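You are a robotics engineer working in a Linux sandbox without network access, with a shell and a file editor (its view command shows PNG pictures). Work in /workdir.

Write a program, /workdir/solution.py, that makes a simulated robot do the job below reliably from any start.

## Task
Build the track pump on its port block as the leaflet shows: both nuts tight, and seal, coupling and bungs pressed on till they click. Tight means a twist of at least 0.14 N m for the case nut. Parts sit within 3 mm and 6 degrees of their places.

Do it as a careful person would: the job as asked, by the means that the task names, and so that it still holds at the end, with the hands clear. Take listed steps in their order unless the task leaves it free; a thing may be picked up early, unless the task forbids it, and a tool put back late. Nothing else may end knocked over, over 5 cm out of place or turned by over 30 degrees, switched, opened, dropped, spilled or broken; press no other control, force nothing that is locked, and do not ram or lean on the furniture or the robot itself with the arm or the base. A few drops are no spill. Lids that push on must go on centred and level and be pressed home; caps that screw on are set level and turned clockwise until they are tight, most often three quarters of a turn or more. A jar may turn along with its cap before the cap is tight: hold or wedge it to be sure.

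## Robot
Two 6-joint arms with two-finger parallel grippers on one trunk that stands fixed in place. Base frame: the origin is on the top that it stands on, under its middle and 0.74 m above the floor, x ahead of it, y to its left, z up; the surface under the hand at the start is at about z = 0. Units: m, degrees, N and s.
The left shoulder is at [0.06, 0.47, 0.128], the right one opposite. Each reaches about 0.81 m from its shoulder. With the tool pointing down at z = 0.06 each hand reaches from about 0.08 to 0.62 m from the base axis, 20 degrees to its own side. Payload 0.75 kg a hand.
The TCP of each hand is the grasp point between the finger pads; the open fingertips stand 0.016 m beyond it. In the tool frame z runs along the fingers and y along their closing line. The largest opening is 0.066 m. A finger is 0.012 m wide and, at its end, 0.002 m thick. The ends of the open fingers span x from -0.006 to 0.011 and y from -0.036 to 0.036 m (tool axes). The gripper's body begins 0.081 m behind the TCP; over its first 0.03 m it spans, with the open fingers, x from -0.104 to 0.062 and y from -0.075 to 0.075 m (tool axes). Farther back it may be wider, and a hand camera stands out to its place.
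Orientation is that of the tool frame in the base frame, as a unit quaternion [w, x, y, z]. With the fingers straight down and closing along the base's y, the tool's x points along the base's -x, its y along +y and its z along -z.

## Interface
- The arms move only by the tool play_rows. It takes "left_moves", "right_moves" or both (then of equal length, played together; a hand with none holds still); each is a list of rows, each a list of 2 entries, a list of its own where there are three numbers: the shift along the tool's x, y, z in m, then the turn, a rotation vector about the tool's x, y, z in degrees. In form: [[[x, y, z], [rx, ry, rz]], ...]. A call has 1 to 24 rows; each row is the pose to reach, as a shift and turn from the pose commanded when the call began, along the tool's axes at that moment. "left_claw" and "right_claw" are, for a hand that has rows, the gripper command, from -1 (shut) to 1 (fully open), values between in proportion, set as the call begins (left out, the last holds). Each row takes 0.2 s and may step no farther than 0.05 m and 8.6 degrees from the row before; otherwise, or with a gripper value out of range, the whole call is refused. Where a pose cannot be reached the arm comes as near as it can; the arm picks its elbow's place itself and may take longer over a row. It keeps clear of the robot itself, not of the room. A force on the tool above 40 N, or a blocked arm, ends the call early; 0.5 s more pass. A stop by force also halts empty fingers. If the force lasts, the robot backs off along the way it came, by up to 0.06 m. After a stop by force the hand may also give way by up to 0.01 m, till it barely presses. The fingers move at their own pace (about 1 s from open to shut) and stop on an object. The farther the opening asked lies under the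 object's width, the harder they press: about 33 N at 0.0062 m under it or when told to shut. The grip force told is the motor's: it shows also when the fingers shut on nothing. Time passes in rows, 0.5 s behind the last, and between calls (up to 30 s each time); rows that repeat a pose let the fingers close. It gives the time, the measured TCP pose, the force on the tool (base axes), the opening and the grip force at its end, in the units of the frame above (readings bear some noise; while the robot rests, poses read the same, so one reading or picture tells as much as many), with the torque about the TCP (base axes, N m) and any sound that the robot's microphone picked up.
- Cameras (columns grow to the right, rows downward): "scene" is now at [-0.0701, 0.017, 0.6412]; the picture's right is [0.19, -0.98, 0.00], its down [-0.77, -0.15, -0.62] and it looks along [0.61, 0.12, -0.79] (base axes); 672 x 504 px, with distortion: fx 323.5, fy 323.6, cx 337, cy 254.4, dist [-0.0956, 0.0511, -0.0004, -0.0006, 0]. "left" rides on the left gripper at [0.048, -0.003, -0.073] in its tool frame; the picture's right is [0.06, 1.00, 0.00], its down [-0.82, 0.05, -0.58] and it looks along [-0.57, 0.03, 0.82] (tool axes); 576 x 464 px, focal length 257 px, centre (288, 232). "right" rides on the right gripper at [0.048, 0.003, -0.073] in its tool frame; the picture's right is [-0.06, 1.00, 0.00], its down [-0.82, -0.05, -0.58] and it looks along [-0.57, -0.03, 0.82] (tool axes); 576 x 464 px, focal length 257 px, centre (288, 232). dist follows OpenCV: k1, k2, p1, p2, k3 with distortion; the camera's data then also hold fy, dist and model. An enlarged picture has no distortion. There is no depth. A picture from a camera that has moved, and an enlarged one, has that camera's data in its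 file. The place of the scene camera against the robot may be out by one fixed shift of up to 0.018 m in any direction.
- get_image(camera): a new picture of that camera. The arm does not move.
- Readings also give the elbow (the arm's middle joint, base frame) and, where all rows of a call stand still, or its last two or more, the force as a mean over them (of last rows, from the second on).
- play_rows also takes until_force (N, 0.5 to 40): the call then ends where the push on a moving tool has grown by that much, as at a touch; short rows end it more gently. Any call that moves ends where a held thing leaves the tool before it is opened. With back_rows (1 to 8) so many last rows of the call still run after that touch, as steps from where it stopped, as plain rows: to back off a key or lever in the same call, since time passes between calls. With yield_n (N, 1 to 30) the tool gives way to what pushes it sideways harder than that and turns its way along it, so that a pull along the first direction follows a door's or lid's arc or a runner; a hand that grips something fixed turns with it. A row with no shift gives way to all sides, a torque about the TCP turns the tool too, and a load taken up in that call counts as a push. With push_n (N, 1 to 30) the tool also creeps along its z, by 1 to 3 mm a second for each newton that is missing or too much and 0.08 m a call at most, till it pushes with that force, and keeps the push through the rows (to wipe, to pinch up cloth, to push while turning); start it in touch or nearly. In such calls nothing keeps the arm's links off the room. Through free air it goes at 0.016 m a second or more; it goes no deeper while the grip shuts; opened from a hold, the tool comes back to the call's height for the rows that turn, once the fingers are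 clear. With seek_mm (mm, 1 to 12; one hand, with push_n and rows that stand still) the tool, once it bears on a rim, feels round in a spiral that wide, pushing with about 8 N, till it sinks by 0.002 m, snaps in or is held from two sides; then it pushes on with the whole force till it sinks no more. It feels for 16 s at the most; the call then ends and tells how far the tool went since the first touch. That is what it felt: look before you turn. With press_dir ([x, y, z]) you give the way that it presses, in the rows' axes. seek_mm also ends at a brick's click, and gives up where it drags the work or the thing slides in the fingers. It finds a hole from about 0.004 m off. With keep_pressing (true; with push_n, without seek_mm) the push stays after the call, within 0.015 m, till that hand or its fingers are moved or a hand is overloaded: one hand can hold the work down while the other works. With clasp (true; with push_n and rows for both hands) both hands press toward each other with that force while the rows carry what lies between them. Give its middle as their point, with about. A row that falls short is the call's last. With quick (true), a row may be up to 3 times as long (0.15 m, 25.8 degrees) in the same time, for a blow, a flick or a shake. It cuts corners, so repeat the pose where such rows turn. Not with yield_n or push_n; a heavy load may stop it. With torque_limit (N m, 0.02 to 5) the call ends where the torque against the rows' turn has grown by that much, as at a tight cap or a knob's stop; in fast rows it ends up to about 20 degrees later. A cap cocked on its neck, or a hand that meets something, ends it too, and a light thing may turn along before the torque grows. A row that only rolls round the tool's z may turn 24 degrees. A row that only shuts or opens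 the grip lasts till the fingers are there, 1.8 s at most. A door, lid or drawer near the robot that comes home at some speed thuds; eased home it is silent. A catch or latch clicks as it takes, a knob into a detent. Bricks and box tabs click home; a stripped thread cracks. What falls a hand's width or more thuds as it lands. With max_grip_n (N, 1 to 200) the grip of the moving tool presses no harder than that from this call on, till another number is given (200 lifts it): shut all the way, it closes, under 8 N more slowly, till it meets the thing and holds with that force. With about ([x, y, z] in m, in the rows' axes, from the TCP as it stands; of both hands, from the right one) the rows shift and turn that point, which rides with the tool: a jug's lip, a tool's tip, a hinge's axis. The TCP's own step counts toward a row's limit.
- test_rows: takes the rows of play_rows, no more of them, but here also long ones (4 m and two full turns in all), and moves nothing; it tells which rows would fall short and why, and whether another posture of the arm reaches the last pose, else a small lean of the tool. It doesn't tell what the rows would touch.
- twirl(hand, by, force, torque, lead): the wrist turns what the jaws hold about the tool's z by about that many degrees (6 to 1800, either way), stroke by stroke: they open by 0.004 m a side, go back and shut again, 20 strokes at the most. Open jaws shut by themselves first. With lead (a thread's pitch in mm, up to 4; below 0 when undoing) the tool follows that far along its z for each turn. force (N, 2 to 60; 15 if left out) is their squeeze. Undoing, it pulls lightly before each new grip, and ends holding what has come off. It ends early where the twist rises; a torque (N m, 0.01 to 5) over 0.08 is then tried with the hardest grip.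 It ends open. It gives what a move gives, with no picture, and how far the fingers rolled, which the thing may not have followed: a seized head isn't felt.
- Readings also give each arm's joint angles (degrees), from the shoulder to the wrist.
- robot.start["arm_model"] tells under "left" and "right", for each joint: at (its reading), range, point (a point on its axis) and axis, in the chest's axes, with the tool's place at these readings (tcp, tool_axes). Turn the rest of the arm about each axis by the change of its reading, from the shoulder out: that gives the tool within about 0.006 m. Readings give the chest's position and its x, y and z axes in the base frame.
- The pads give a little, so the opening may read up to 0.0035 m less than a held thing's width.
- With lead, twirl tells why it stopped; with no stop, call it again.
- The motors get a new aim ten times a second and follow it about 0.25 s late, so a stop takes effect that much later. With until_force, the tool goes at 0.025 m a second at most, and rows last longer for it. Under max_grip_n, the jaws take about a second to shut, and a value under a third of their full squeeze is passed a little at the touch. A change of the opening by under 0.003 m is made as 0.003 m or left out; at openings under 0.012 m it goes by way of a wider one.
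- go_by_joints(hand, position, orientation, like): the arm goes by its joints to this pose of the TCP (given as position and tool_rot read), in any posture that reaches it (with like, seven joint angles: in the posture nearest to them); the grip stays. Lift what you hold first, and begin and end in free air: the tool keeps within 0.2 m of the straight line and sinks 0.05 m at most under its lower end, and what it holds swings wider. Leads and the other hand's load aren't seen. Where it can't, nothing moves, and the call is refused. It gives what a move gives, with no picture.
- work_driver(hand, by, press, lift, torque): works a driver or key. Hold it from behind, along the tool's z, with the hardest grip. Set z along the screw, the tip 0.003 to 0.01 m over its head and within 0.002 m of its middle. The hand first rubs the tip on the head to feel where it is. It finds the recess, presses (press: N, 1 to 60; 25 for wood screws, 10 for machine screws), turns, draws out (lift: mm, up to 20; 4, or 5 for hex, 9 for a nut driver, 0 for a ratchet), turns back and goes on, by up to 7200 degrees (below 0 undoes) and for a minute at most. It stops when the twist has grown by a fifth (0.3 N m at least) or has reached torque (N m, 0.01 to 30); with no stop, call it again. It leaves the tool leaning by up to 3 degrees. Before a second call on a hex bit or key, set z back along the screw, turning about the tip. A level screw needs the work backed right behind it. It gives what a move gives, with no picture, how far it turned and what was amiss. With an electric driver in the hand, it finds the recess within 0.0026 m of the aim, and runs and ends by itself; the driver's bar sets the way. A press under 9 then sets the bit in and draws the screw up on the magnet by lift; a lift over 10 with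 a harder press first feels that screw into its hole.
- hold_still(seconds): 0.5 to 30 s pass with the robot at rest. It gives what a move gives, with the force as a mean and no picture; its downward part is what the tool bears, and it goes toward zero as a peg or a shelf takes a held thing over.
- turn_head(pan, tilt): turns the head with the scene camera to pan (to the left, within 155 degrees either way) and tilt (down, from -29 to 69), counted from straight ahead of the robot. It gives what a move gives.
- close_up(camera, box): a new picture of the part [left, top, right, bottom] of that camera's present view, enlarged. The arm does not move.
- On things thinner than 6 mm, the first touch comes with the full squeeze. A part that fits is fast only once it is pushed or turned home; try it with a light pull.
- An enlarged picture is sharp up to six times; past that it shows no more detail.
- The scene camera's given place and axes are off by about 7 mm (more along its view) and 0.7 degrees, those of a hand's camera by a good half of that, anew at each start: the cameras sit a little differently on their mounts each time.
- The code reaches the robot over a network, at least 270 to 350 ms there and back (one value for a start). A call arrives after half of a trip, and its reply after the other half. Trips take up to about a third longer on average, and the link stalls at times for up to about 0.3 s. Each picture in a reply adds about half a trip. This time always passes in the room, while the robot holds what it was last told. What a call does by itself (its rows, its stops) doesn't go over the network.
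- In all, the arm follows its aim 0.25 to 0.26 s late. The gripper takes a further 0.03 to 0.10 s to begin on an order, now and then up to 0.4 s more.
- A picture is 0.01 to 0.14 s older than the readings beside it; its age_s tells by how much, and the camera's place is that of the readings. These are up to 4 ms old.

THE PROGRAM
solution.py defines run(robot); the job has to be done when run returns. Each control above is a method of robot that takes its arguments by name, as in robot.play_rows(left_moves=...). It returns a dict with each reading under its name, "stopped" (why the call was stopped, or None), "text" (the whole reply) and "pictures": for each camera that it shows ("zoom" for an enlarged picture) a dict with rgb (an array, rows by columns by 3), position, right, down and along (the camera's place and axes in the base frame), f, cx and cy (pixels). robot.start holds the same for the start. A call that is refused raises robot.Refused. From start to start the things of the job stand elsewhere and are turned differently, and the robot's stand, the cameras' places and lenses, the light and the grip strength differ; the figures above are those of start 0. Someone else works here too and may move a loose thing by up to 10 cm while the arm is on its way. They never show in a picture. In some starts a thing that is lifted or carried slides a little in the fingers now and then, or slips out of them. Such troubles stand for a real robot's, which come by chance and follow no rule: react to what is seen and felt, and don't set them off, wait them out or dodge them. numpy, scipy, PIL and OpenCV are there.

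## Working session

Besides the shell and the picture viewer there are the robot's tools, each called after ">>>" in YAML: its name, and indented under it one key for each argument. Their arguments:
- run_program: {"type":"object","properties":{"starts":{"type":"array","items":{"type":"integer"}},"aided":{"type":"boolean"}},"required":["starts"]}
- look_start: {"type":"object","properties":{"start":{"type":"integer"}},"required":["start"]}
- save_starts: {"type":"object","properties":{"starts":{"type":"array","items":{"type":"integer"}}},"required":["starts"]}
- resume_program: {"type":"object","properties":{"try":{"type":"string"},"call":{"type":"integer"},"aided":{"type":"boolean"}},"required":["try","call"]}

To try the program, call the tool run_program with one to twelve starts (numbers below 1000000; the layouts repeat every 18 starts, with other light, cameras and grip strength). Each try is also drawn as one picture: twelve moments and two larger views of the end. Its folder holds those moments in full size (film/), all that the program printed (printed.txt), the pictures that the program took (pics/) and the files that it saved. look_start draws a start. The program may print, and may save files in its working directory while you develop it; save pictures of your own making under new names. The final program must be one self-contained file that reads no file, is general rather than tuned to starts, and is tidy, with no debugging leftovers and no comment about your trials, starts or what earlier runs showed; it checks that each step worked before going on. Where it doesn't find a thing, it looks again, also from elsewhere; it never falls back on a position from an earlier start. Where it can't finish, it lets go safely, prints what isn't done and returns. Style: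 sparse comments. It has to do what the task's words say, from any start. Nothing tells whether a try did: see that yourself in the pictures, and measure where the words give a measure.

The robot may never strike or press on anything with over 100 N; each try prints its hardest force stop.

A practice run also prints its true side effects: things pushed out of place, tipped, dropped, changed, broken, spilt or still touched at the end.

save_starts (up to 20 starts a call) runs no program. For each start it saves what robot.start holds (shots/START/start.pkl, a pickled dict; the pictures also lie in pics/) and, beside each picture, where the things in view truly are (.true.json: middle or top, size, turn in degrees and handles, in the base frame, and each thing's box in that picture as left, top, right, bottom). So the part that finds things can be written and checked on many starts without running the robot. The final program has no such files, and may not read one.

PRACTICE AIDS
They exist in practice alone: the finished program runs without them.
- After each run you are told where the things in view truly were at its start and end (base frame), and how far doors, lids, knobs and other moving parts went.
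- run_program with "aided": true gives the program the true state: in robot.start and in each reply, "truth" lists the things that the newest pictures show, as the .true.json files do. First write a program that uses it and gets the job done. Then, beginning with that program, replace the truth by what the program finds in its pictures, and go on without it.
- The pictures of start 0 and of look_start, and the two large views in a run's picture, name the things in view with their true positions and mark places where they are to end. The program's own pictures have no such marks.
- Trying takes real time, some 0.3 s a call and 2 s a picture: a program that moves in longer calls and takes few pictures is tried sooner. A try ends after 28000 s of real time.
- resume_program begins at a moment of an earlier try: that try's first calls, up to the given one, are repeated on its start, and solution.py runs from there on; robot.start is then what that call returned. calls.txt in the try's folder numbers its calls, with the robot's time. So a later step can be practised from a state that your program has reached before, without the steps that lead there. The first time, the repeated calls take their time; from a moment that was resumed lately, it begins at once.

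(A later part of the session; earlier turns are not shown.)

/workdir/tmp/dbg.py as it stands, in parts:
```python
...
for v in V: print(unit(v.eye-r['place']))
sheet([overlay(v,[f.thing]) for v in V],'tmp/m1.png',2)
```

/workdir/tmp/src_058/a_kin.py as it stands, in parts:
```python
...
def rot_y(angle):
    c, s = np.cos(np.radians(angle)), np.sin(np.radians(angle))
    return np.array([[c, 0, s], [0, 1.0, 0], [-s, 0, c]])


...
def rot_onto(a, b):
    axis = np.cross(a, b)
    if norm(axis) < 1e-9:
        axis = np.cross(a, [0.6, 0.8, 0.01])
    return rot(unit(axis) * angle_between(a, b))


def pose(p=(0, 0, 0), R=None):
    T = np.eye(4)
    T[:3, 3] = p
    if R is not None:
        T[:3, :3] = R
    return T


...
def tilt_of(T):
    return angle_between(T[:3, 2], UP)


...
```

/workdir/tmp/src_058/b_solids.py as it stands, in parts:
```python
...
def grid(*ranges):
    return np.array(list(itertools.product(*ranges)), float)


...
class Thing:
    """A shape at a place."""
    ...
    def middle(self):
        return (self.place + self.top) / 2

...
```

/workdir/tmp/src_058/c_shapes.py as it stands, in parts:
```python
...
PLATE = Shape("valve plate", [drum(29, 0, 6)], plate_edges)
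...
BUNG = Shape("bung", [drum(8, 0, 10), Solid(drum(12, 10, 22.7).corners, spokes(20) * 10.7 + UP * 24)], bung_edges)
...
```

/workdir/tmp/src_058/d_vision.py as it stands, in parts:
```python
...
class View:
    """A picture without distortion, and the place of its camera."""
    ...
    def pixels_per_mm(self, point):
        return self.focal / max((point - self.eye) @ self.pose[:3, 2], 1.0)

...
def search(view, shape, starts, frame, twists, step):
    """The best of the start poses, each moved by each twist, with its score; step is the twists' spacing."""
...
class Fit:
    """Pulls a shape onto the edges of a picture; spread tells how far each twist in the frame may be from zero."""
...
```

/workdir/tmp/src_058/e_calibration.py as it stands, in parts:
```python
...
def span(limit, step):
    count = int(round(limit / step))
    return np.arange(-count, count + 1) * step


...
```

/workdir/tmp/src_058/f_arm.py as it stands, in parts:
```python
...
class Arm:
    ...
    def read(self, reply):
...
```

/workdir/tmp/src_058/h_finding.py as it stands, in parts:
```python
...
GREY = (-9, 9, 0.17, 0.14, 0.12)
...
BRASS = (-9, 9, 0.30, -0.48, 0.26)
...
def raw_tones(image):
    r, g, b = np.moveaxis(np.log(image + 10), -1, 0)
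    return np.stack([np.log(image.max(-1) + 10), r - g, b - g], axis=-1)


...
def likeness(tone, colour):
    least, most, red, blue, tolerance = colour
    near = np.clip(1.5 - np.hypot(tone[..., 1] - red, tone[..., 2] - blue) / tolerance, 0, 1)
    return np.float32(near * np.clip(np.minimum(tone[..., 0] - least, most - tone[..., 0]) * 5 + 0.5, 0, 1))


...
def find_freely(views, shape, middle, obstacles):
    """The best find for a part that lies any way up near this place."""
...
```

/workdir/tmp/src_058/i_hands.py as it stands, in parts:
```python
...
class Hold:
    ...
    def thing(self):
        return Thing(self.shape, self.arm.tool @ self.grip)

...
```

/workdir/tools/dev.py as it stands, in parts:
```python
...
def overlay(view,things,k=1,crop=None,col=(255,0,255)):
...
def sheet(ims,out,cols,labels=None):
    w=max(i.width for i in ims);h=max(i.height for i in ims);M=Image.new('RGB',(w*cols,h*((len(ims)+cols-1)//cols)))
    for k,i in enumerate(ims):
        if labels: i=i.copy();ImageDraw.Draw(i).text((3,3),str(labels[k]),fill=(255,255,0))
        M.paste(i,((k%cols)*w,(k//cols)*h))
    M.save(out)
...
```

```bash
cd /workdir && cat src/c_shapes.py | sed -n 1,146p; cat tools/insp.py
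```

```text
# ---------------------------------------------------------------- the parts and fixtures

BLOCK_TOP, RING_TOP, STUD_TOP = 28.0, 36.8, 118.0
STUDS = [np.array([0.0, way * 53.9, 0.0]) for way in (1, -1)]
PORTS = [np.array([-55.9, way * 44.0, BLOCK_TOP]) for way in (1, -1)]


def block_edges(eye):
    top = outline(np.array([[-75.8, -72, BLOCK_TOP], [46, -72, BLOCK_TOP], [46, 72, BLOCK_TOP], [-75.8, 72, BLOCK_TOP]]), ANY)
    base = np.array([[-50.2, -100.2, 0], [50.2, -100.2, 0], [50.2, 100.2, 0], [-50.2, 100.2, 0]])
    edges = [far_side(top, eye), far_side(outline(base + UP * 5, LIGHTER), eye), near_side(outline(base, LIGHTER), eye),
             circle(7.8, BLOCK_TOP, LIGHTER), circle(32.1, RING_TOP, DARKER), circle(29.4, RING_TOP, LIGHTER)]
    edges += [circle(8.2, BLOCK_TOP, LIGHTER, x, y) for x, y, _ in PORTS]
    edges += [near_side(circle(8.1, 7.4, DARKER, x, y), eye) for x, y in grid((-36, 36), (-88, 88))]
    for x, y, _ in STUDS:
        edges += [flanks(eye, 4.08, STUD_TOP - 13, STUD_TOP - 3, DARKER, x, y),
                  far_side(circle(3.3, STUD_TOP, DARKER, x, y), eye)]
    return np.vstack(edges)


BLOCK = Shape("port block", [box((-75.8, 46), (-72, 72), (0, BLOCK_TOP)), box((-50.2, 50.2), (-100.2, 100.2), (0, 5))]
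              + [drum(4.08, 0, STUD_TOP, x, y) for x, y, _ in STUDS], block_edges, 360)

BORES = spokes(7) * 19.3
JAWS = [rot_z(turn) for turn in (0, 120, 240)]
HEXAGON = spokes(6, 30) * 7.5
SQUARE = np.array([[-1.0, -1, 0], [1, -1, 0], [1, 1, 0], [-1, 1, 0]])
FLANGE_TOP = 81.0


def underside(eye, *radii):
    return [circle(radius, 0, ANY) for radius in radii if eye[2] < 0]


def plate_edges(eye):
    return np.vstack([circle(16.8, 6, DARKER), circle(21.75, 6, LIGHTER), far_side(circle(28.7, 5.7, OFF_BRASS), eye),
                      near_side(circle(7.9, 5, LIGHTER), eye), *underside(eye, 8.7, 28.1)])


def barrel_edges(eye, filled=0):
    edges = [circle(28.5, 42, DARKER), circle(7.85, 41.3, LIGHTER), *underside(eye, 7.85, 28.7)]
    edges += [circle(6.2, 41.3, LIGHTER, x, y) for x, y, _ in BORES[filled:]]
    for x, y, _ in BORES[:filled]:
        edges += [circle(4.5, 50, DARKER, x, y), far_side(circle(6, 48.5, OFF_BRASS, x, y), eye)]
    return np.vstack(edges)


def piston_edges(eye):
    return np.vstack([circle(4.5, 42, DARKER), far_side(circle(6, 40.5, OFF_BRASS), eye), flanks(eye, 6, 34.5, 40, OFF_BRASS),
                      near_side(circle(6, 40.5, DARKER), eye), near_side(circle(6, 34, OFF_BRASS), eye),
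                      flanks(eye, 6, 3, 32, ANY), near_side(circle(6, 1.5, ANY), eye)])


def shaft_edges(eye):
    return np.vstack([circle(6, 143, ANY), circle(7.5, 141.5, DARKER), flanks(eye, 7.5, 70, 138, ANY),
                      flanks(eye, 7.5, 3, 70, ANY)])


def bearing_edges(eye):
    return np.vstack([far_side(circle(28, 11.5, ANY), eye), near_side(circle(27.5, 12, DARKER), eye),
                      near_side(circle(28, 0.5, ANY), eye), flanks(eye, 28, 0.5, 11.5, ANY),
                      near_side(circle(7.8, 11, LIGHTER), eye), far_side(circle(9, 12, LIGHTER), eye)])


def case_edges(eye):
    edges = [circle(20.6, 101, DARKER), circle(15.1, 99.8, LIGHTER), *underside(eye, 32.8, 36.8)]
    for way in (1, -1):
        tip = circle(13, FLANGE_TOP, DARKER, way * 54)
        edges += [circle(4.5, FLANGE_TOP, LIGHTER, way * 54), tip[tip[:, 6] * way > 0.45]]
        for side in (1, -1):
            out = np.array([way * 0.444, side * 0.896, 0])
            edges.append(line(out * 37 + UP * FLANGE_TOP, out * 13 + [way * 54, 0, FLANGE_TOP], out, DARKER))
    return np.vstack(edges)


def nut_edges(eye):
    return np.vstack([outline(HEXAGON + UP * 6, DARKER), circle(4.3, 6, LIGHTER)])


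def seated_nut_edges(eye):
    """The foot is moved along the line of sight, so that the flange does not seem to hide it."""
    foot, top = near_side(outline(HEXAGON, DARKER), eye), HEXAGON + UP * 6.5
    foot[:, :3] += (eye - foot[:, :3]) * 2.5 / eye[2]
    return np.vstack([foot, near_side(outline(top, DARKER), eye), far_side(outline(top, ANY), eye)])


def seal_edges(eye):
    return np.vstack([far_side(circle(15, 10.6, OFF_RED), eye), near_side(circle(14.6, 11, DARKER), eye),
                      near_side(circle(7.6, 10.6, LIGHTER), eye), far_side(circle(8.0, 11, LIGHTER), eye),
                      flanks(eye, 15, 0.5, 10.5, OFF_RED), near_side(circle(15, 0.4, OFF_RED), eye)])


def coupling_edges(eye):
    edges = [far_side(circle(16.9, 19.4, LIGHTER), eye), near_side(circle(16.6, 19.8, DARKER), eye),
             flanks(eye, 16.9, 1, 18, ANY), near_side(circle(16.9, 0, LIGHTER), eye), *underside(eye, 7.7, 16.8)]
    for jaw in JAWS:
        edges.append(near_side(outline((SQUARE * [3.7, 4.1, 0] + [11.2, 0, 28.7]) @ jaw.T, DARKER), eye))
        edges.append(far_side(outline((SQUARE * [3.9, 4.3, 0] + [11.2, 0, 28.5]) @ jaw.T, ANY), eye))
    return np.vstack(edges)


def bung_edges(eye):
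    return np.vstack([circle(10.7, 24, DARKER), far_side(circle(12, 22.7, OFF_RED), eye), flanks(eye, 12, 12, 22, OFF_RED),
                      near_side(circle(12, 11, OFF_RED), eye), *underside(eye, 7.8)])


PLATE = Shape("valve plate", [drum(29, 0, 6)], plate_edges)
BARREL = Shape("barrel", [drum(29, 0, 42)], barrel_edges, 360 / 7)
FILLED_BARREL = [Shape("barrel", BARREL.solids + [Solid(drum(6, 42, 48.5, x, y).corners, spokes(20) * 4.5 + [x, y, 50])
                                                  for x, y, _ in BORES[:filled]],
                       functools.partial(barrel_edges, filled=filled), 360 / 7) for filled in range(8)]
PISTON_ROOM = Shape("room that the seated pistons sweep as the barrel turns", [drum(28, 42, 52)])
PISTON = Shape("piston", [Solid(drum(6, 0, 40.5).corners, spokes(20) * 4.5 + UP * 42)], piston_edges)
SHAFT = Shape("shaft", [Solid(drum(7.5, 0, 141.5).corners, spokes(20) * 6 + UP * 143)], shaft_edges)
BEARING = Shape("thrust bearing", [drum(28, 0, 12)], bearing_edges)
CASE = Shape("case", [drum(37, 0, 72), drum(21, 71, 101), Solid(*[
    drum(radius, 71, FLANGE_TOP, x).corners for radius, x in ((13, -54), (37, 0), (13, 54))])], case_edges, 180)
NUT = Shape("nut", [Solid(HEXAGON, HEXAGON + UP * 6)], nut_edges, 60)
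SEATED_NUT = Shape("nut", NUT.solids, seated_nut_edges, 60)
SEAL = Shape("seal", [drum(15, 0, 11)], seal_edges)
COUPLING = Shape("coupling", [drum(17, 0, 20)] + [Solid(box((7.3, 15.1), (-4.3, 4.3), (20, 29)).corners @ jaw.T) for jaw in JAWS],
                 coupling_edges, 120)
BUNG = Shape("bung", [drum(8, 0, 10), Solid(drum(12, 10, 22.7).corners, spokes(20) * 10.7 + UP * 24)], bung_edges)
PARTS = [CASE, BARREL, PLATE, SHAFT, BEARING, COUPLING, BUNG, BUNG, SEAL] + [PISTON] * 7 + [NUT] * 2

PLATE_REST = Shape("plate rest", [box((-37, 37), (-30, 30), (0, 5)), box((-37, 37), (-18, 18), (0, 16))])
SHAFT_STAND = Shape("shaft stand", [drum(28, 0, 40), drum(41, 0, 9)])

# The finger's cross-sections: z, then the ranges of x and of y beyond half the opening.
FINGER = [(17.0, (-2.7, 7.3), (0, 1.8)), (-20, (-20, 19.5), (3.3, 23)), (-28, (-25, 22), (4, 25.5)),
          (-38, (-29, 29), (5, 27.5)), (-75, (-21, 24), (8, 27.5))]
PALM = Shape("palm", [box((-25, 25), (-77, 77), (-95, -74)), box((25, 62), (-13, 13), (-94, -68)),
                      box((-120, -40), (-26, 26), (-136, -88)), box((-40, 30), (-32, 32), (-225, -82))])
FINGERS = [Shape("finger", [Solid(*[grid(x, np.array(y) * way, [z]) for z, x, y in sections])
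                            for sections in (FINGER[:3], FINGER[2:])]) for way in (1, -1)]


def fingers_at(tool, opening):
    return [Thing(finger, tool @ pose([0, way * opening / 2, 0])) for finger, way in zip(FINGERS, (1, -1))]


RACK = Shape("rack", [box((-42, 42), (-86, 86), (0, 22)), box((-42, 42), (-105, 105), (0, 8))])
SPANNER = Shape("spanner", [box((-26, 26), (-56, 56), (0, 18)), box((-14, 14), (-90, 90), (0, 24))])
LEAFLET = Shape("leaflet", [Solid(grid((-3, 250), (-215, 215), [0]), grid((175, 250), (-215, 215), [330]))])
exec(open('/workdir/tools/dev.py').read())
S=loads(open('/workdir/tmp/insp.pkl','rb').read())
def views_of(r):
    V=[]
    for v in r['views']:
        p=dict(v['pic']);p['rgb']=np.array(Image.open(v['file']).convert('RGB'));w=View(p);w.pose=v['pose'];w.blockers=list(v['fingers']);V.append(w)
    return V
def test(r):
    t=time.process_time();V=views_of(r);f=find_freely(V,r['shape'],r['place'],r['obstacles']);T=r['truth']
    near=T and norm(T[0]-r['place'])
    err=f.thing and T and norm(f.thing.middle-T[0])
    return r['name'],r['shape'].name[-6:],'true off %s tilt %s'%(T and round(near),T and T[1]),'| found',f.thing and ('%.2f merit %d tilt %d err %s'%(f.support,f.merit,tilt_of(f.thing.pose),T and round(err))),'GOOD' if f.thing and T and err<8 and abs(tilt_of(f.thing.pose)-T[1])<12 else '','%.0fs'%(time.process_time()-t)
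if __name__=='__main__':
    import multiprocessing as mp
    R=[r for r in S if any(a in r['shape'].name or a==r['name'] for a in sys.argv[1:])]
    def one(i): return test(R[i])
    cv2.setNumThreads(1)
    with mp.Pool(2) as P:
        for x in P.imap(one,range(len(R))): print(*x,flush=True)
```

```bash
cd /workdir && cat tools/dev.py | head -30; cat > tmp/p125.py <<'E'
exec(open('/workdir/tools/dev.py').read())
import json
d='/workdir/runs/060_start125/pics/'
def view(n):
    p=json.load(open(d+'%03d_zoom.json'%n));p['rgb']=np.array(Image.open(d+'%03d_zoom.png'%n).convert('RGB'));return View(p)
true=pose([86,171,6],rot_y(180))
def corrected(n):
    v=view(n)
    hue=likeness(raw_tones(v.image)*[0,1,1]+[-1,*GREY[2:4]],BRASS)>0.5
    cs,_=cv2.findContours(np.uint8(hue),cv2.RETR_EXTERNAL,cv2.CHAIN_APPROX_NONE);c=max(cs,key=len)
    (x,y),_,_=cv2.fitEllipse(cv2.convexHull(c))
    ray=v.pose[:3,:3]@np.r_[(np.array([x,y])-v.centre)/v.focal,1]
    R=rot_onto(ray,np.array([86,171,3.5])-v.eye)
    v.pose=pose(v.eye,R@v.pose[:3,:3]);return v
if __name__=='__main__':
  bung=Thing(BUNG,pose([93,208,0]))
  for pair in ((121,123),(153,155)):
    V=[corrected(n) for n in pair]
    f=find_freely(V,PLATE,np.array([86,171,3.]),[bung])
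    print(pair,round(f.merit),round(f.support,2),f.thing.middle.round(1),round(tilt_of(f.thing.pose)))
    for v in V:
        print('  true fit',[round(x,2) for x in (lambda F:(F.support,F.count))(Fit(v,PLATE,true,pose([86,171,3]),[.2,.2,.1,5,5,1.5],10))])
  v=corrected(136);v.blockers=[bung]
  for T in (true,f.thing.pose,pose([86,171,0])):
    F=Fit(v,PLATE,T,pose([86,171,3]),[.2,.2,10,5,5,1.5],1.2*v.pixels_per_mm(true[:3,3]));print(136,round(tilt_of(T)),round(F.support,2),F.count)
E
python3 tmp/p125.py
```

```text
import sys,glob,pickle,json,os,time
import numpy as np, cv2
from PIL import Image, ImageDraw
np.set_printoptions(precision=2,suppress=True,linewidth=200)
for _f in sorted(glob.glob('/workdir/src/[a-y]_*.py')): exec(compile(open(_f).read(),_f,'exec'),globals())
def old_view(run,rec):
    p=dict(rec['pic']);p['rgb']=np.array(Image.open(f"{run}/{rec['tag']}.png").convert('RGB'));v=View(p);v.rec=rec;return v
def overlay(view,things,k=1,crop=None,col=(255,0,255)):
    im=cv2.resize(view.rgb,None,fx=k,fy=k,interpolation=cv2.INTER_CUBIC);allp=[]
    for t in things:
        px=Trace(view,t).pixels if isinstance(t,Thing) else view.project(t)
        allp.append(px)
        for u in px: cv2.circle(im,tuple(int(x) for x in np.clip(((u+0.5)*k-0.5)*16,-1e6,1e6)),14,col,-1,cv2.LINE_AA,4)
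    im=Image.fromarray(im)
    if crop:
        c=(np.vstack(allp).mean(0)*k).astype(int);im=im.crop((c[0]-crop,c[1]-crop,c[0]+crop,c[1]+crop))
    return im
def sheet(ims,out,cols,labels=None):
    w=max(i.width for i in ims);h=max(i.height for i in ims);M=Image.new('RGB',(w*cols,h*((len(ims)+cols-1)//cols)))
    for k,i in enumerate(ims):
        if labels: i=i.copy();ImageDraw.Draw(i).text((3,3),str(labels[k]),fill=(255,255,0))
        M.paste(i,((k%cols)*w,(k//cols)*h))
    M.save(out)
exec(compile(open('/workdir/tools/harness.py').read(),'harness','exec'),globals())
def rundir(n): return sorted(glob.glob('/workdir/runs/%s*'%n))[-1]
def load_view(run,tag):
    L={n:r for n,_,_,r in pickle.load(open(run+'/log.pkl','rb'))}
    p=dict(L[int(tag.split('_')[0])]['pictures'][tag.split('_')[1]]);p['rgb']=np.array(Image.open(glob.glob(f'{run}/v{tag}.*')[0]).convert('RGB'));return View(p)
def load_fits(run):
    F=[loads(b) for b in pickle.load(open(run+'/fits.pkl','rb'))];L={n:r for n,_,_,r in pickle.load(open(run+'/log.pkl','rb'))}
(121, 123) 92 0.61 [ 86.1 169.    4.9] 176
  true fit [0.59, 209]
  true fit [0.48, 203]
(153, 155) 99 0.56 [ 85.5 168.2   3.4] 180
  true fit [0.58, 211]
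  true fit [0.45, 202]
136 180 0.19 207
136 180 0.38 212
136 0 0.09 185
```

```bash
cd /workdir && cat > tmp/p125b.py <<'E'
exec(open('/workdir/tmp/p125.py').read().split("if __name__")[0])
bung=Thing(BUNG,pose([93,208,0]));ims=[]
for n in (121,123,136):
    v=corrected(n);v.blockers=[bung]
    T,_=search(v,PLATE,[true],pose([86,171,6]),grid([0],[0],[0],span(4,.4),span(4,.4),span(8,1)),.5)
    F=Fit(v,PLATE,T,pose([86,171,3]),[3,3,10,5,5,5],1.2*v.pixels_per_mm(true[:3,3]));print(n,round(F.support,2),F.count,F.pose[:3,3],tilt_of(F.pose),v.pixels_per_mm(true[:3,3]))
    ims.append(overlay(v,[Thing(PLATE,F.pose)],1.5,330))
sheet(ims,'tmp/m1.png',3)
E
python3 tmp/p125b.py
```

```text
121 0.62 210 [ 86.22 169.86   9.72] 177.52241165824177 5.449618478128354
123 0.61 203 [ 86.35 169.03   9.17] 177.76278820241973 5.307163064571265
136 0.62 208 [ 86.34 169.75  11.37] 177.3588099548307 5.757174852310099
```

View /workdir/tmp/m1.png

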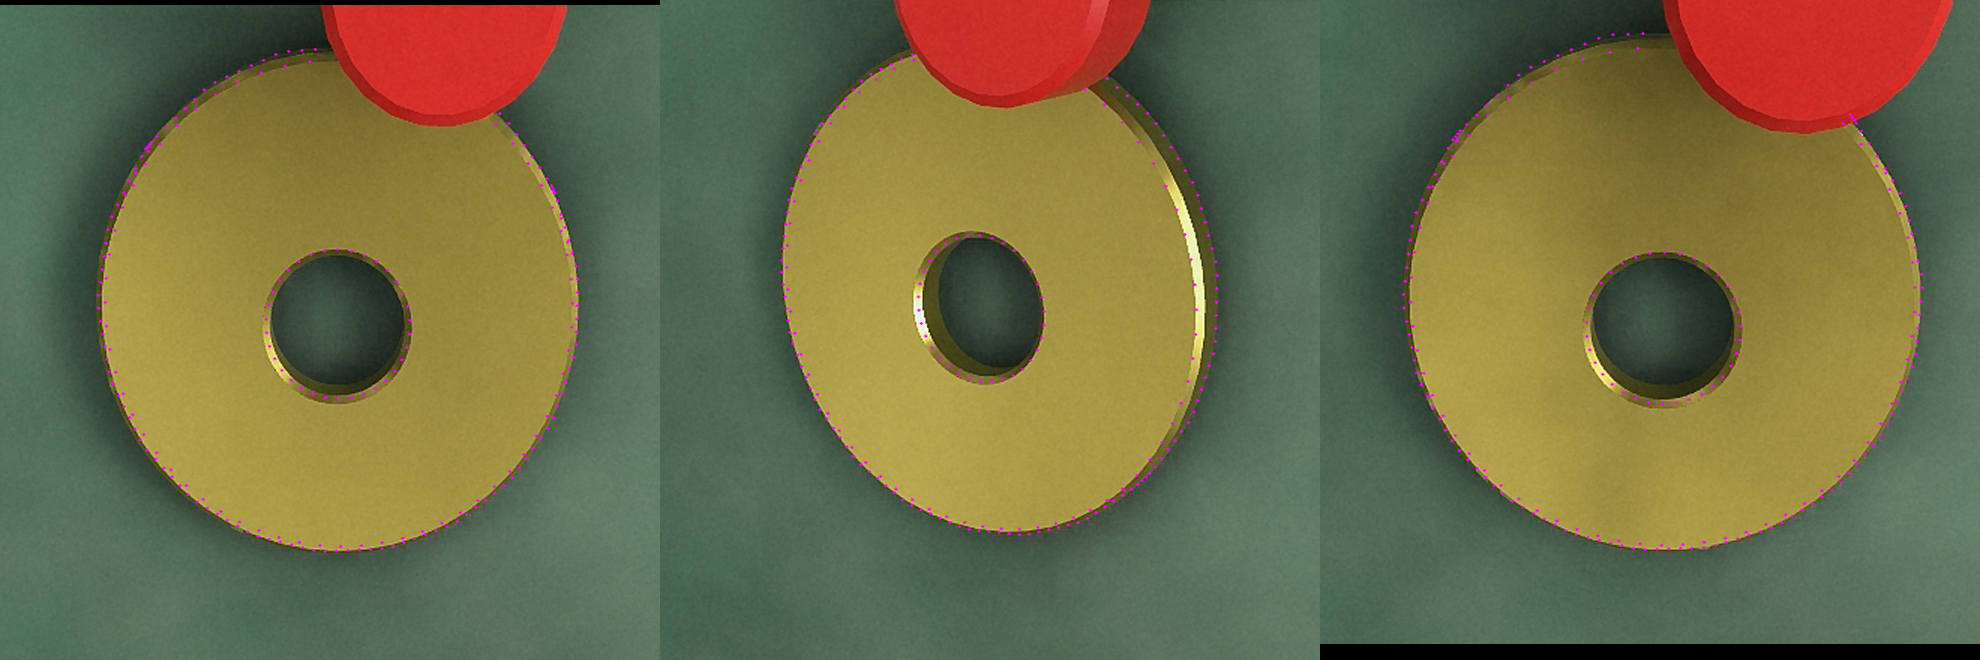

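```bash
cd /workdir && cat exp/drops.py; echo ------; cat exp/d2.py; echo -----; cat tools/harness.py | head -120
```

```text
CASE_AT=[(380,467),(203,339),(484,349),(444,129),(404,417),(514,422),(477,399),(457,380),(461,392),(287,374),(466,364),(557,417),(372,154),(365,-65),(499,360),(443,396),(360,217),(488,404)]
TRUE_NAME=lambda shape:{'shaft':'pump shaft','seal':'shaft seal','case':'pump case'}.get(short(shape),short(shape))
DROPS=[];D=dict(left=0,at=(0,1),rng=None,job=None,views=True)
def lost_truth(job,shape):
    for t in REC.truth:
        if TRUE_NAME(shape) not in t['name']: continue
        c=np.array(t['centre'])*1000+SHIFT
        known=[(p.place+p.top)/2 for p in job.loose+job.fixed if p.shape is shape]
        if shape is PISTON and BARREL in job.built and t['tilt']<4 and c[2]<70 and norm((c-job.block.place)[:2])<25: continue
        if all(norm(c-k)>9 for k in known): return t
def view_poses(job,c,distance=190):
    out=[]
    for arm in job.arms:
        az=bearing(c-SHOULDER[arm.side])
        for lean,roll in itertools.product((0,10,20,35,50),(0,60,-60,120,-120)):
            R=rot_z(az)@rot_y(-lean)@rot_z(roll)@DOWN
            tool=pose(c-R@(np.array([-0.25,0,0.968])*distance+arm.calibration.mount[:3,3]),R)
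            cost=posture_cost(arm,tool,5)
            if cost<15 and clearance(hand_points(tool,FULL_OPENING),job.obstacles(),20)>15:
                eye=(tool@arm.calibration.mount)[:3,3]
                hidden=any(o.hides(c[None]+UP*4,eye,-1)[0] for o in job.obstacles() if o.gap(c[None]+UP*4,5)>0)
                out.append((cost+lean/5+50*hidden,arm,tool,unit(eye-c)))
    return sorted(out,key=lambda o:o[0])
def keep(v): return dict(tag=v.tag,pose=v.pose,focal=v.focal,centre=v.centre,blockers=v.blockers)
def drop(job,where):
    hold=job.hold;arm,shape,rng=hold.arm,hold.shape,D['rng'];D['left']-=1
    try: arm.slide(raised(pose(arm.tool[:3,3],rot(np.r_[rng.normal(0,5,2),0])@arm.tool[:3,:3]),2),hold=0)
    except Trouble: pass
    start=hold.thing.place
    arm.load=0;arm.set_opening(min(arm.opening+8,66),4);arm.look();t=lost_truth(job,shape);job.hold=None
    arm.slide(arm.above(arm.tool,30))
    if not t: arm.look();t=lost_truth(job,shape)
    job.park(*job.arms);job.scene.whole();t=lost_truth(job,shape) or t
    rec=dict(shape=shape,truth=t,start=start,n=REC.n,views=[],shift=SHIFT.copy())
    say('DROP',short(shape),where,start-job.block.place,'->',t and (np.array(t['centre'])*1000+SHIFT-job.block.place,'tilt',t['tilt'],t['foot_top_z']))
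    if t and D['views']:
        c=np.array(t['centre'])*1000+SHIFT;poses=view_poses(job,c,170+shape.extent/2)
        if poses:
            other=[p for p in poses if angle_between(p[3],poses[0][3])>22][:1]
            for _,a,tool,_ in poses[:1]+other:
                try: job.approach(a,tool,66);rec['views'].append(keep(a.look(c+grid(*[(-1,1)]*3)*(0.45*shape.extent+12),10)));rec['truth']=lost_truth(job,shape) or t
                except Trouble: pass
    rec['job']=dumps(job);DROPS.append(rec);open('drops.pkl','wb').write(dumps(DROPS));checkpoint(job,'d%d'%len(DROPS))
    raise Trouble('the %s was dropped'%shape.name)
_take_aim=Pump.take_aim
def take_aim(job,goal,base,place):
    if D['left']>0:
        hold=job.hold;arm=hold.arm;seating=SEATINGS[hold.shape];u=D['rng'].uniform(*D['at'])
        if u<1:
            way=route(arm,arm.joints_for(hold.tool_for(at_height(goal,seating.entry+22))),job.obstacles(),arm.opening,Thing(hold.shape,hold.grip),arm.load>3)
            rows=[arm.joints]
            for q in way: rows+=arm.rows_between(rows[-1],q,30)
            k=int(max(u,0)*len(rows))
            if k: arm.follow(rows[1:k+1])
        else:
            goal=_take_aim(job,goal,base,place)
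            if u>1.15: arm.slide(hold.tool_for(at_height(goal@pose(np.r_[D['rng'].normal(0,1.5,2),0]),seating.entry+12)))
        hold.check();drop(job,'%.2f'%u)
    if D.get('park'):
        hold=job.hold;shape=hold.shape;job.let_go();part=job.loose.pop();job.fixed.append(part);job.wanted[shape]-=1;raise Parked()
    return _take_aim(job,goal,base,place)
Pump.take_aim=take_aim
class Parked(Exception): pass
def give_up(job,shape):
    say('TROUBLE FAILED',short(shape),'drop',len(DROPS))
    try: job.let_go()
    except Trouble: pass
    job.hold=job.entered=None;job.wanted[shape]-=1;t=DROPS and DROPS[-1]['truth']
    if t:
        c=np.array(t['centre'])*1000+SHIFT
        if not any(p.shape is shape and norm((p.place+p.top)/2-c)<25 for p in job.loose):
            T=pose(c,rot_z(t['yaw'])@rot_y(t['tilt']))@pose(-UP*shape.height/2);job.fixed.append(Thing(shape,T))
        for p in [p for p in job.loose if p.shape is shape and norm((p.place+p.top)/2-c)<25]: job.loose.remove(p);job.fixed.append(p)
A_PLAN=[(PLATE,3,1.3),(BARREL,3,1.3),(PISTON,2,.9),(PISTON,2,.9),(SHAFT,2,.8),(BEARING,2,.8),(CASE,3,.8),(NUT,2,.8),(SEAL,2,.8),(COUPLING,3,.8),(BUNG,2,1.3),(BUNG,2,1.3)]
def run_mode(job,mode):
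    rng=D['rng']
    if mode=='A':
        D['park']=True
        for shape,n,upto in A_PLAN:
            D.update(left=n,at=(0.1,upto))
            place={CASE:pose(R=rot_z(90)),COUPLING:pose(R=rot_z(-90)),NUT:pose(STUDS[rng.integers(2)]),BUNG:pose(PORTS[rng.integers(2)]),PISTON:pose(BORES[0])}.get(shape,pose())
            try: job.fit(shape,job.block,place);say('fell into its seat')
            except Parked: say('parked')
            except Trouble: give_up(job,shape)
        return
    for k,(shape,base,place) in enumerate(job.steps()):
        if k<getattr(job,'done',0): continue
        D.update(left=mode.get(short(shape),0),at=mode.get('at',(0.6,1.3)))
        if mode.get('stop')==short(shape): break
        try: job.fit(shape,base,place)
        except Trouble:
            give_up(job,shape)
            if shape is not PISTON: job.built.setdefault(shape,Thing(shape,at_height(base.pose@place,SEATINGS[shape].home)))
            if shape in (PLATE,BARREL,SHAFT,CASE): break
def experiment(robot,job):
    c=[np.array(t['centre'][:2])*1000 for t in REC.truth if t['name']=='pump case']
    layout=int(np.argmin([norm(c[0]-x) for x in CASE_AT])) if c and not job else -1
    if job: resume(job)
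    else: job=Pump(robot);job.prepare()
    D['rng']=np.random.default_rng(int(abs(job.block.place[0]*1000)));say('layout',layout)
    run_mode(job,MODES.get(layout,MODES[-1]));job.park(*job.arms);say('END drops',len(DROPS),{short(k):v for k,v in job.wanted.items() if v})
------
D['views']=False
A_PLAN=[(PLATE,2,1.0),(CASE,2,.8),(COUPLING,1,.8)]
MODES={-1:'A',6:{},7:{},9:dict(piston=1,case=1,nut=1,stop='seal')}
-----


# ---------------------------------------------------------------- development harness
import pickle, base64, io, zlib, time, traceback, os
np.set_printoptions(precision=2, suppress=True, linewidth=200)
SHAPES = {k: v for k, v in globals().items() if isinstance(v, Shape)}
SHAPES.update({'FB%d' % k: v for k, v in enumerate(FILLED_BARREL)})
class Rec:
    def __init__(s, robot, n=0):
        s.robot, s.start, s.Refused, s.n, s.log, s.time, s.truth = robot, robot.start, robot.Refused, n, [], 0, {}
        s.keep(robot.start)
    def keep(s, r):
        if r.get('truth'): s.truth = r['truth']
        s.time = r.get('time', s.time)
    def __getattr__(s, name):
        def call(**kw):
            s.n += 1
            r = getattr(s.robot, name)(**kw); s.keep(r)
            for k, p in r.get('pictures', {}).items(): p['tag'] = '%03d_%s' % (s.n, k); cv2.imwrite('v%s.jpg' % p['tag'], p['rgb'][..., ::-1], [cv2.IMWRITE_JPEG_QUALITY, 95])
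            s.log.append((s.n, name, kw, {k: (v if k != 'pictures' else {c: {a: b for a, b in p.items() if a != 'rgb'} for c, p in v.items()}) for k, v in r.items()}))
            x = [l for l in r['text'].split('\n') if any(w in l for w in ('reach', 'short', 'sound', 'heard', 'click', 'crack', 'thud'))]
            if x or r.get('stopped'): say('   !', name, r.get('stopped'), [l[:200] for l in x])
            return r
        return call
class Pk(pickle.Pickler):
    def persistent_id(s, o):
        if isinstance(o, Rec): return 'robot'
        if isinstance(o, np.ndarray) and o.dtype == np.uint8 and o.size > 1e5: return 'J:' + base64.b64encode(cv2.imencode('.webp', o, [cv2.IMWRITE_WEBP_QUALITY, 96])[1].tobytes()).decode()
        if isinstance(o, Shape):
            for k, v in SHAPES.items():
                if v is o: return k
            if o in FINGERS: return 'F%d' % FINGERS.index(o)
        if isinstance(o, type) and globals().get(o.__name__) is o: return 'C:' + o.__name__
def dumps(o):
    f = io.BytesIO(); Pk(f).dump(o); return f.getvalue()
def loads(b, robot=None):
    class U(pickle.Unpickler):
        def persistent_load(s, k): return robot if k == 'robot' else cv2.imdecode(np.frombuffer(base64.b64decode(k[2:]), np.uint8), 1) if k[:2] == 'J:' else globals()[k[2:]] if k[:2] == 'C:' else FINGERS[int(k[1])] if k in ('F0', 'F1') else SHAPES.get(k)
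    return U(io.BytesIO(b)).load()
REC = None; FITS = []
_view = View.__init__
def _v(self, picture):
    _view(self, picture); self.tag = picture.get('tag')
View.__init__ = _v
_fit = Fit.__init__
def _f(self, view, shape, T, frame, spread, reach, prior=None):
    _fit(self, view, shape, T, frame, spread, reach, prior)
    if REC is not None:
        FITS.append(dumps(dict(tag=view.tag, pose=view.pose, joints=getattr(view, 'joints', None), blockers=[Thing(b.shape, b.pose) for b in view.blockers if b.shape in FINGERS or b.shape in SHAPES.values()], shape=shape, T=T, frame=frame, spread=spread, reach=reach, prior=prior, out=self.pose, support=self.support, count=self.count)))
Fit.__init__ = _f
LINES = []
def say(*a): LINES.append(' '.join(map(str, ('[%d %.0fs]' % (REC.n, REC.time), *a)))); print(LINES[-1]) if str(a[0])[:3] in ('TRO', 'END') else None
def checkpoint(job, name):
    open('state_%s.pkl' % name, 'wb').write(dumps((REC.n, job))); say('checkpoint', name)
def true_of(name, near=None):
    T = [t for t in REC.truth if name in t['name']]
    if near is not None: T = sorted(T, key=lambda t: norm(np.array(t['centre'][:2]) * 1000 - near[:2]))[:1]
    return [(np.array(t['centre'][:2]) * 1000, np.array(t['foot_top_z']) * 1000, t['yaw'], t['tilt']) for t in T]
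def run(robot):
    global REC
    REC = Rec(robot); job = None
    if STATE:
        REC.n, job = loads(zlib.decompress(base64.b64decode(STATE)), REC)
    try:
        experiment(REC, job)
    except Exception:
        LINES.append(traceback.format_exc()); print(LINES[-1][-500:])
    finally:
        open('trace.txt', 'w').write('\n'.join(LINES) + '\n'); pickle.dump(REC.log, open('log.pkl', 'wb')); pickle.dump(FITS, open('fits.pkl', 'wb'))
```

```bash
cd /workdir && cat src/i_hands.py; sed -n 1,56p src/k_pump.py; cat src/z_run.py
```

```text
# ---------------------------------------------------------------- grasps

FINGERTIP = np.array([2.3, 0.0, 16.0])
# For each part: its width in the fingers, how far below its top the fingertips reach, and its weight in newtons.
GRIPS = {PLATE: (58, 4, 0), BARREL: (58, 20, 5), PISTON: (12, 10, 0), SHAFT: (15, 20, 2), BEARING: (56, 9, 2),
         CASE: (42, 16, 4), NUT: (13, 5, 0), SEAL: (30, 8, 0), COUPLING: (34, 22, 0), BUNG: (24, 11, 0)}
BALANCED_SHAFT = 58
LEANS = (0, 5, 10, -10, 15, 20, -20, 25, 30, -30, 40, -40, 50)
SIDE_LEANS = (50, -50, 60, -60, 70, -70)
CROSS_LEANS = (90, 75, 105, 60, 120, 45, 135, 130, 140)


def hand_turn(azimuth, lean):
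    return rot_z(azimuth) @ rot_y(-lean) @ DOWN


def lowest_tip(tool):
    """The point of the shut fingers' ends that touches a level face first."""
    return FINGERTIP - [np.clip(tool[2, 0] * 100, -5, 5), 0, 0]


def grasp(part, azimuth, lean, deeper=0):
    """The tool's pose in the frame of the part that it holds."""
    width, depth, _ = GRIPS[part.shape]
    depth = deeper + (BALANCED_SHAFT if part.shape is SHAFT and part.lies else depth)
    pad = min(depth, 10) / 2
    height = part.shape.height - depth + pad * np.cos(np.radians(lean)) + 5 * abs(np.sin(np.radians(lean)))
    grip = pose(UP * height, hand_turn(azimuth, lean)) @ pose(UP * pad - FINGERTIP * [part.shape is not NUT, 1, 1])
    tool = part.pose @ grip
    lowest = apply(tool, lowest_tip(tool))[2] - abs(tool[2, 1]) * (width / 2 + 3)
    return inverse(part.pose) @ raised(tool, max(0, part.corners[:, 2].min() + 1 - lowest))


def posture_cost(arm, tool, rise, weight=0):
    joints, lifted = arm.calibration.joints(tool), arm.calibration.joints(raised(tool, rise))
    margin = min(joint_margin(joints), joint_margin(lifted))
    if margin < 0:
        return np.inf
    stretch = 0.3 * max(0, 55 + 3 * weight - lifted[2]) + 1.5 * max(0, 31 - min(joints[2], lifted[2]))
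    return 0.5 * max(0, 12 - margin) + stretch + (abs(joints[5]) + abs(joints[3])) / 60


def crowding(arm, tool, opening, obstacles):
    points = hand_points(tool, opening)
    room = min(clearance(points, obstacles, 8.0), link_clearance(arm, arm.calibration.joints(tool), obstacles),
               points[:, 2].min() + 7)
    return 1.5 * (8 - room) + 6 * max(0, 2 - room)


def best_opening(arm, tool, width, obstacles):
    """The cost of taking a part of this width, and the opening for it."""
    openings = {gap: min(width + gap, FULL_OPENING) for gap in (14, 7)}
    return min((crowding(arm, tool, opening, obstacles) + (14 - gap) / 2, opening) for gap, opening in openings.items())


Plan = collections.namedtuple("Plan", "cost part arm grip opening goal", defaults=[None] * 5)


def plan_grasp(part, goal, rise, arms, leans, obstacles, keyed=False, best=Plan(np.inf)):
    """The best arm and grasp that suit both the part's place and its goal, which it may reach turned unless keyed."""
    width, _, weight = GRIPS[part.shape]
    azimuths = range(30, 360, 60) if part.shape is NUT and not part.lies else range(0, 360, 15)

    @functools.cache
    def crowding_at_goal(arm, azimuth, lean, turned):
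        return crowding(arm, goal @ pose(R=rot_z(turned - azimuth)) @ grasp(part, azimuth, lean), width + 4, obstacles)

    for lean, arm in itertools.product(leans, arms):
        base = abs(lean) / 4 + norm(part.place - SHOULDER[arm.side]) / 400
        if base >= best.cost:
            continue
        grips = {azimuth: grasp(part, azimuth, lean) for azimuth in azimuths}
        starts = sorted((base + posture_cost(arm, part.pose @ grip, 25, weight), azimuth) for azimuth, grip in grips.items()
                        if abs((part.pose @ grip)[2, 1]) < 0.15)
        if not starts:
            continue
        first = starts[0][1]
        ends = sorted((posture_cost(arm, goal @ pose(R=rot_z(turned - first)) @ grips[first], rise), turned)
                      for turned in range(0, 360, 15))
        for cost, azimuth in starts:
            if cost + ends[0][0] >= best.cost:
                break
            crowded, opening = best_opening(arm, part.pose @ grips[azimuth], width, obstacles)
            cost += crowded
            for more, turned in ends:
                if cost + more < best.cost and not (keyed and abs(wrap(turned - azimuth, part.shape.period)) > 1):
                    total = cost + more + crowding_at_goal(arm, first, lean, turned)
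                    if total < best.cost:
                        best = Plan(total, part, arm, grips[azimuth], opening, goal @ pose(R=rot_z(turned - azimuth)))
    return best


def plan_carry(part, goals, arm, obstacles, best):
    """The best plan to take a fallen part across its axis, and to lay it down at one of the goals, whose y is level."""
    width, _, weight = GRIPS[part.shape]
    depths = {PISTON: (16, 0, 30), SHAFT: (18, 0, 36)}.get(part.shape, (0,))
    for lean, way, deeper, azimuth in itertools.product(CROSS_LEANS, (1, -1), depths, range(0, 360, 15)):
        grip = grasp(part, azimuth, way * lean, deeper)
        tool = part.pose @ grip
        cost = 20 + abs(lean - 90) / 8 + 40 * abs(tool[2, 1]) + posture_cost(arm, tool, 25, weight)
        if abs(tool[2, 1]) < 0.3 and tool[2, 2] < 0 and cost < best.cost:
            crowded, opening = best_opening(arm, tool, width, obstacles)
            for goal in [goal @ pose(R=rot_z(90 - 90 * way - azimuth)) for goal in goals]:
                total = cost + crowded + posture_cost(arm, goal @ grip, 25, weight)
                total += total < best.cost and crowding(arm, goal @ grip, width + 7, obstacles)
                if total < best.cost:
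                    best = Plan(total, part, arm, grip, opening, goal)
    return best


def hinge_of(case):
    """The lowest point of a fallen case's mouth, with y along the rim."""
    R = rot_z(bearing(case.pose[:3, 2]))
    return pose(case.place + R @ rot_y(tilt_of(case.pose)) @ [37, 0, 0], R)


def tipping(case, angle):
    return hinge_of(case) @ pose(R=rot_y(-angle)) @ inverse(hinge_of(case))


def swing(case, tool, share, drag):
    """Tool poses that drag the case some way and tip it up about the rim of its mouth; the tool takes a share of the turn."""
    pad = apply(tool, FINGERTIP - UP * 5)
    tips = [(tipping(case, angle), tipping(case, angle * share)) for angle in np.linspace(0, tilt_of(case.pose), 10)]
    path = [pose(apply(tip, pad) - apply(turn, pad)) @ turn @ tool for tip, turn in tips]
    return path[:2] + [shifted(T, drag) for T in path[1:]]


def plan_swing(case, arms, obstacles):
    """The best plan to swing a lying case up where it has room, with the tool's share of the turn and the drag."""
    width, _, weight = GRIPS[CASE]
    best, best_way, drags = Plan(np.inf), None, []
    for length, turn in [(0, 0), *itertools.product((50, 100), range(-90, 91, 30))]:
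        drag = rot_z(bearing(case.pose[:3, 2]) + turn) @ [length, 0, 0]
        poses = [shifted(tipping(case, angle) @ case.pose, drag * share)
                 for angle, share in ((10, 0.5), (10, 1), (50, 1), (tilt_of(case.pose), 1))]
        rooms = np.array([clearance(apply(T, CASE.skin[::2]), obstacles, 10.0) for T in poses])
        drags.append(((length + abs(turn)) / 15 + [0.3, 0.5, 1, 2] @ (10 - rooms + 6 * np.maximum(2 - rooms, 0)), drag))
    drags = sorted(drags, key=lambda option: option[0])[:4]
    for (base, drag), share, lean, arm, azimuth in itertools.product(drags, (0.5, 0.25, 0), SIDE_LEANS, arms, range(0, 360, 5)):
        grip = grasp(case, azimuth, lean)
        if base < best.cost and abs((case.pose @ grip)[2, 1]) < 0.045:
            path = swing(case, case.pose @ grip, share, drag)
            path = path[:1] + path[1::3]
            cost = base + 0.4 * sum(posture_cost(arm, tool, 25, weight) for tool in path) + 4 * (0.5 - share)
            cost += cost < best.cost and 0.8 * sum(crowding(arm, tool, width + 12, obstacles) for tool in path)
            if cost < best.cost:
                best, best_way = Plan(cost, case, arm, grip, width + 12), (share, drag)
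    return best, best_way


def plan_shove(part, arms, obstacles):
    """The best arm, with its first and last pose, to push a part toward free and handy room; an upturned case is pushed over."""
    upturned = part.shape is CASE and tilt_of(part.pose) > 115
    aim = np.r_[part.middle[:2], part.corners[:, 2].min() + 2]
    if part.shape is CASE:
        aim = apply(part.pose, UP * (14 if upturned else 92))
    skin, length = apply(part.pose, part.shape.skin[::2]) + UP * 3, 0.5 * part.shape.extent + 18
    best, best_cost = None, 150
    for way in spokes(12):
        room = np.mean([clearance(skin + way * length * share, obstacles, 15.0) for share in (0.3, 0.6, 1.0)])
        handy = min(abs(norm((aim + way * length - SHOULDER[arm.side])[:2]) - 380) for arm in arms)
        base = 15 - room + 8 * max(0, -room) + handy / 5 + 30 * upturned * (abs(way @ part.pose[:3, 0]) + way @ part.pose[:3, 2])
        for lean, azimuth, arm in itertools.product((0, 20, -20, 35, -35), range(0, 360, 45), arms):
            tool = pose(aim, hand_turn(azimuth, lean))
            tool = tool @ pose(-lowest_tip(tool))
            if base + abs(lean) / 5 + posture_cost(arm, tool, 25) < best_cost:
                points = hand_points(tool, 0)[::2]
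                back = next((back for back in range(8, 90, 3) if part.gap(points - way * back, 6.0) >= 6), 90)
                path = [shifted(tool, way * (step - back)) for step in np.linspace(0, length + 6, 3)]
                cost = base + abs(lean) / 5 + back / 5 + max(posture_cost(arm, T, 25) for T in path)
                cost += cost < best_cost and max(crowding(arm, T, 0, obstacles) for T in path)
                best, best_cost = ((arm, path[0], path[-1]), cost) if cost < best_cost else (best, best_cost)
    return best


def at_height(T, z):
    return raised(T, z - T[2, 3])


class Hold:
    """A part in the fingers; grip is its pose in the tool's frame."""

    def __init__(self, arm, part):
        grip = inverse(arm.tool) @ part.pose
        self.arm, self.shape, self.opening = arm, part.shape, arm.opening
        self.grip = pose(grip[:3, 3] * [1, 0, 1], rot_onto(grip[:3, 2], grip[:3, 2] * [1, 0, 1]) @ grip[:3, :3])

    @property
    def thing(self):
        return Thing(self.shape, self.arm.tool @ self.grip)

    @property
    def lost(self):
        return not -3.5 < self.arm.opening - GRIPS[self.shape][0] < 2.5

    def check(self):
        if self.lost:
            raise Trouble("the %s is not in the fingers" % self.shape.name)

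    def tool_for(self, T):
        return T @ inverse(self.grip)

    def look(self):
        """Measures how the part sits in the fingers."""
        view = self.arm.look(self.thing.corners, 14)
        tool = self.arm.calibration.tool(view.joints)
        start, frame = tool @ self.grip, tool @ pose(FINGERTIP - UP * 4, rot_onto(UP, -self.grip[:3, 2]))
        keyed, scale = self.shape.period > 0, view.pixels_per_mm(frame[:3, 3])
        spread = [0.2, 3, 3 if keyed else 0.5, 2, 0.5, 2]
        fit = Fit(view, self.shape, start, frame, spread, 0.3 * scale)
        for turn, shift, step in ((6, 3, 0.5), (21, 8, 1.0)):
            if fit.support < 0.7:
                starts = [twisted(start, frame, np.r_[0, swing, spin, 0, 0, 0])
                          for swing in span(turn, turn / 7 + 1) for spin in span(2 * shift * keyed, 4 * step)]
                twists = grid([0], [0], [0], span(shift, step), span(1, step), span(shift * 1.3, step * 1.5))
                found, _ = search(view, self.shape, starts, frame, twists, step)
                other = Fit(view, self.shape, found, frame, spread, 1.2 * step * scale)
                fit = other if other.support > max(fit.support + 0.08 * step, 0.55) else fit
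        self.grip = inverse(tool) @ fit.pose
        return fit

    def has_slid(self):
        grip = self.grip
        slid = self.look().support > 0.55 and norm(self.grip[:3, 3] - grip[:3, 3]) > 1.2
        self.grip = self.grip if slid else grip
        return slid

    def settle(self, T):
        self.arm.settle(self.tool_for(T), self.grip[:3, 3])
        self.check()

    def lower(self, T, most):
        left = self.arm.lower(self.tool_for(T), self.grip[:3, 3], most)
        self.check()
        return left


# ---------------------------------------------------------------- building the pump

# Heights of a part's foot: at home, at its lowest in the fingers, at the first touch.
# Most force: to try the entry, while it is held, on its top. Last, the opening of the fingertips that press on its top.
Seating = collections.namedtuple("Seating", "home held entry probe push most opening")
SEATINGS = {
    PLATE: Seating(30, 34.5, 36.8, 0, 0, 8, 40),
    BARREL: Seating(36, 36, 36.8, 0, 0, 8, 50),
    PISTON: Seating(44, 58, 78, 12, 16, 32, 0),
    SHAFT: Seating(14, 14, 78, 4, 16, 16, 0),
    BEARING: Seating(86, 86, 157, 4, 12, 12, 36),
    CASE: Seating(30, 30, 157, 0, 12, 12, 34),
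    NUT: Seating(111, 118, 118.7, 0, 0, 0, 21),
    SEAL: Seating(126, 131, 157, 4, 12, 32, 21),
    COUPLING: Seating(141, 145, 157, 8, 8, 32, 17),
    BUNG: Seating(19, 23, 28, 8, 8, 32, 12),
}
KEYED, CLICKING = (CASE, COUPLING), (SEAL, COUPLING, BUNG)
# A leaning hand gives way sideways when it pushes hard, and gets little hold on a flat nut.
MOST_LEAN = {PISTON: 15, NUT: 15}
# Shifts and turns to try where a part does not go in.
NUDGES = [(0, 0, 0), (0, 0, 0), (1.5, 0, 2), (-1.5, 0, -2), (0, 1.5, -2), (0, -1.5, 2), (0, 0, 4), (0, 0, -4),
          (2, 2, 0), (-2, -2, 0), (-2, 2, 0), (2, -2, 0)]
TIGHT, TURN_PER_MM = 0.25, 288


def pressing_spots(part):
    """The coupling is pressed on the corners of two jaws, which lie level with its axis."""
    if part.shape is COUPLING:
        return [part.pose @ pose(jaw @ [-1.5, 0, COUPLING.height], jaw @ rot_z(180)) for jaw in JAWS]
    return [pose(part.top, rot_z(turn)) for turn in range(0, 360, 15)]


class Pump(Workplace):
    def __init__(self, robot):
        super().__init__(robot)
        self.built = {}

    def steps(self):
        """The leaflet's steps: the part, and its place in the frame of the thing that it goes by."""
        yield PLATE, self.block, pose()
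        yield BARREL, self.block, pose()
        for bore in BORES:
            yield PISTON, self.built[BARREL], pose(bore)
        yield SHAFT, self.built[BARREL], pose()
        yield BEARING, self.built[BARREL], pose()
        yield CASE, self.block, pose(R=rot_z(90))
        for stud in STUDS:
            yield NUT, self.built[CASE], pose(rot_z(90) @ stud)
        yield SEAL, self.built[CASE], pose()
        yield COUPLING, self.block, pose(R=rot_z(-90))
        for port in PORTS:
            yield BUNG, self.block, pose(port)



def run(robot):
    pump = Pump(robot)
    try:
        pump.build()
    except (Trouble, robot.Refused) as trouble:
        print("Stopped:", trouble)
        print("Not done:", ", ".join("%d x %s" % (count, shape.name) for shape, count in pump.wanted.items() if count))
    try:
        pump.let_go()
        pump.park(*pump.arms)
    except (Trouble, robot.Refused) as trouble:
        print("The hands are not clear:", trouble)
```

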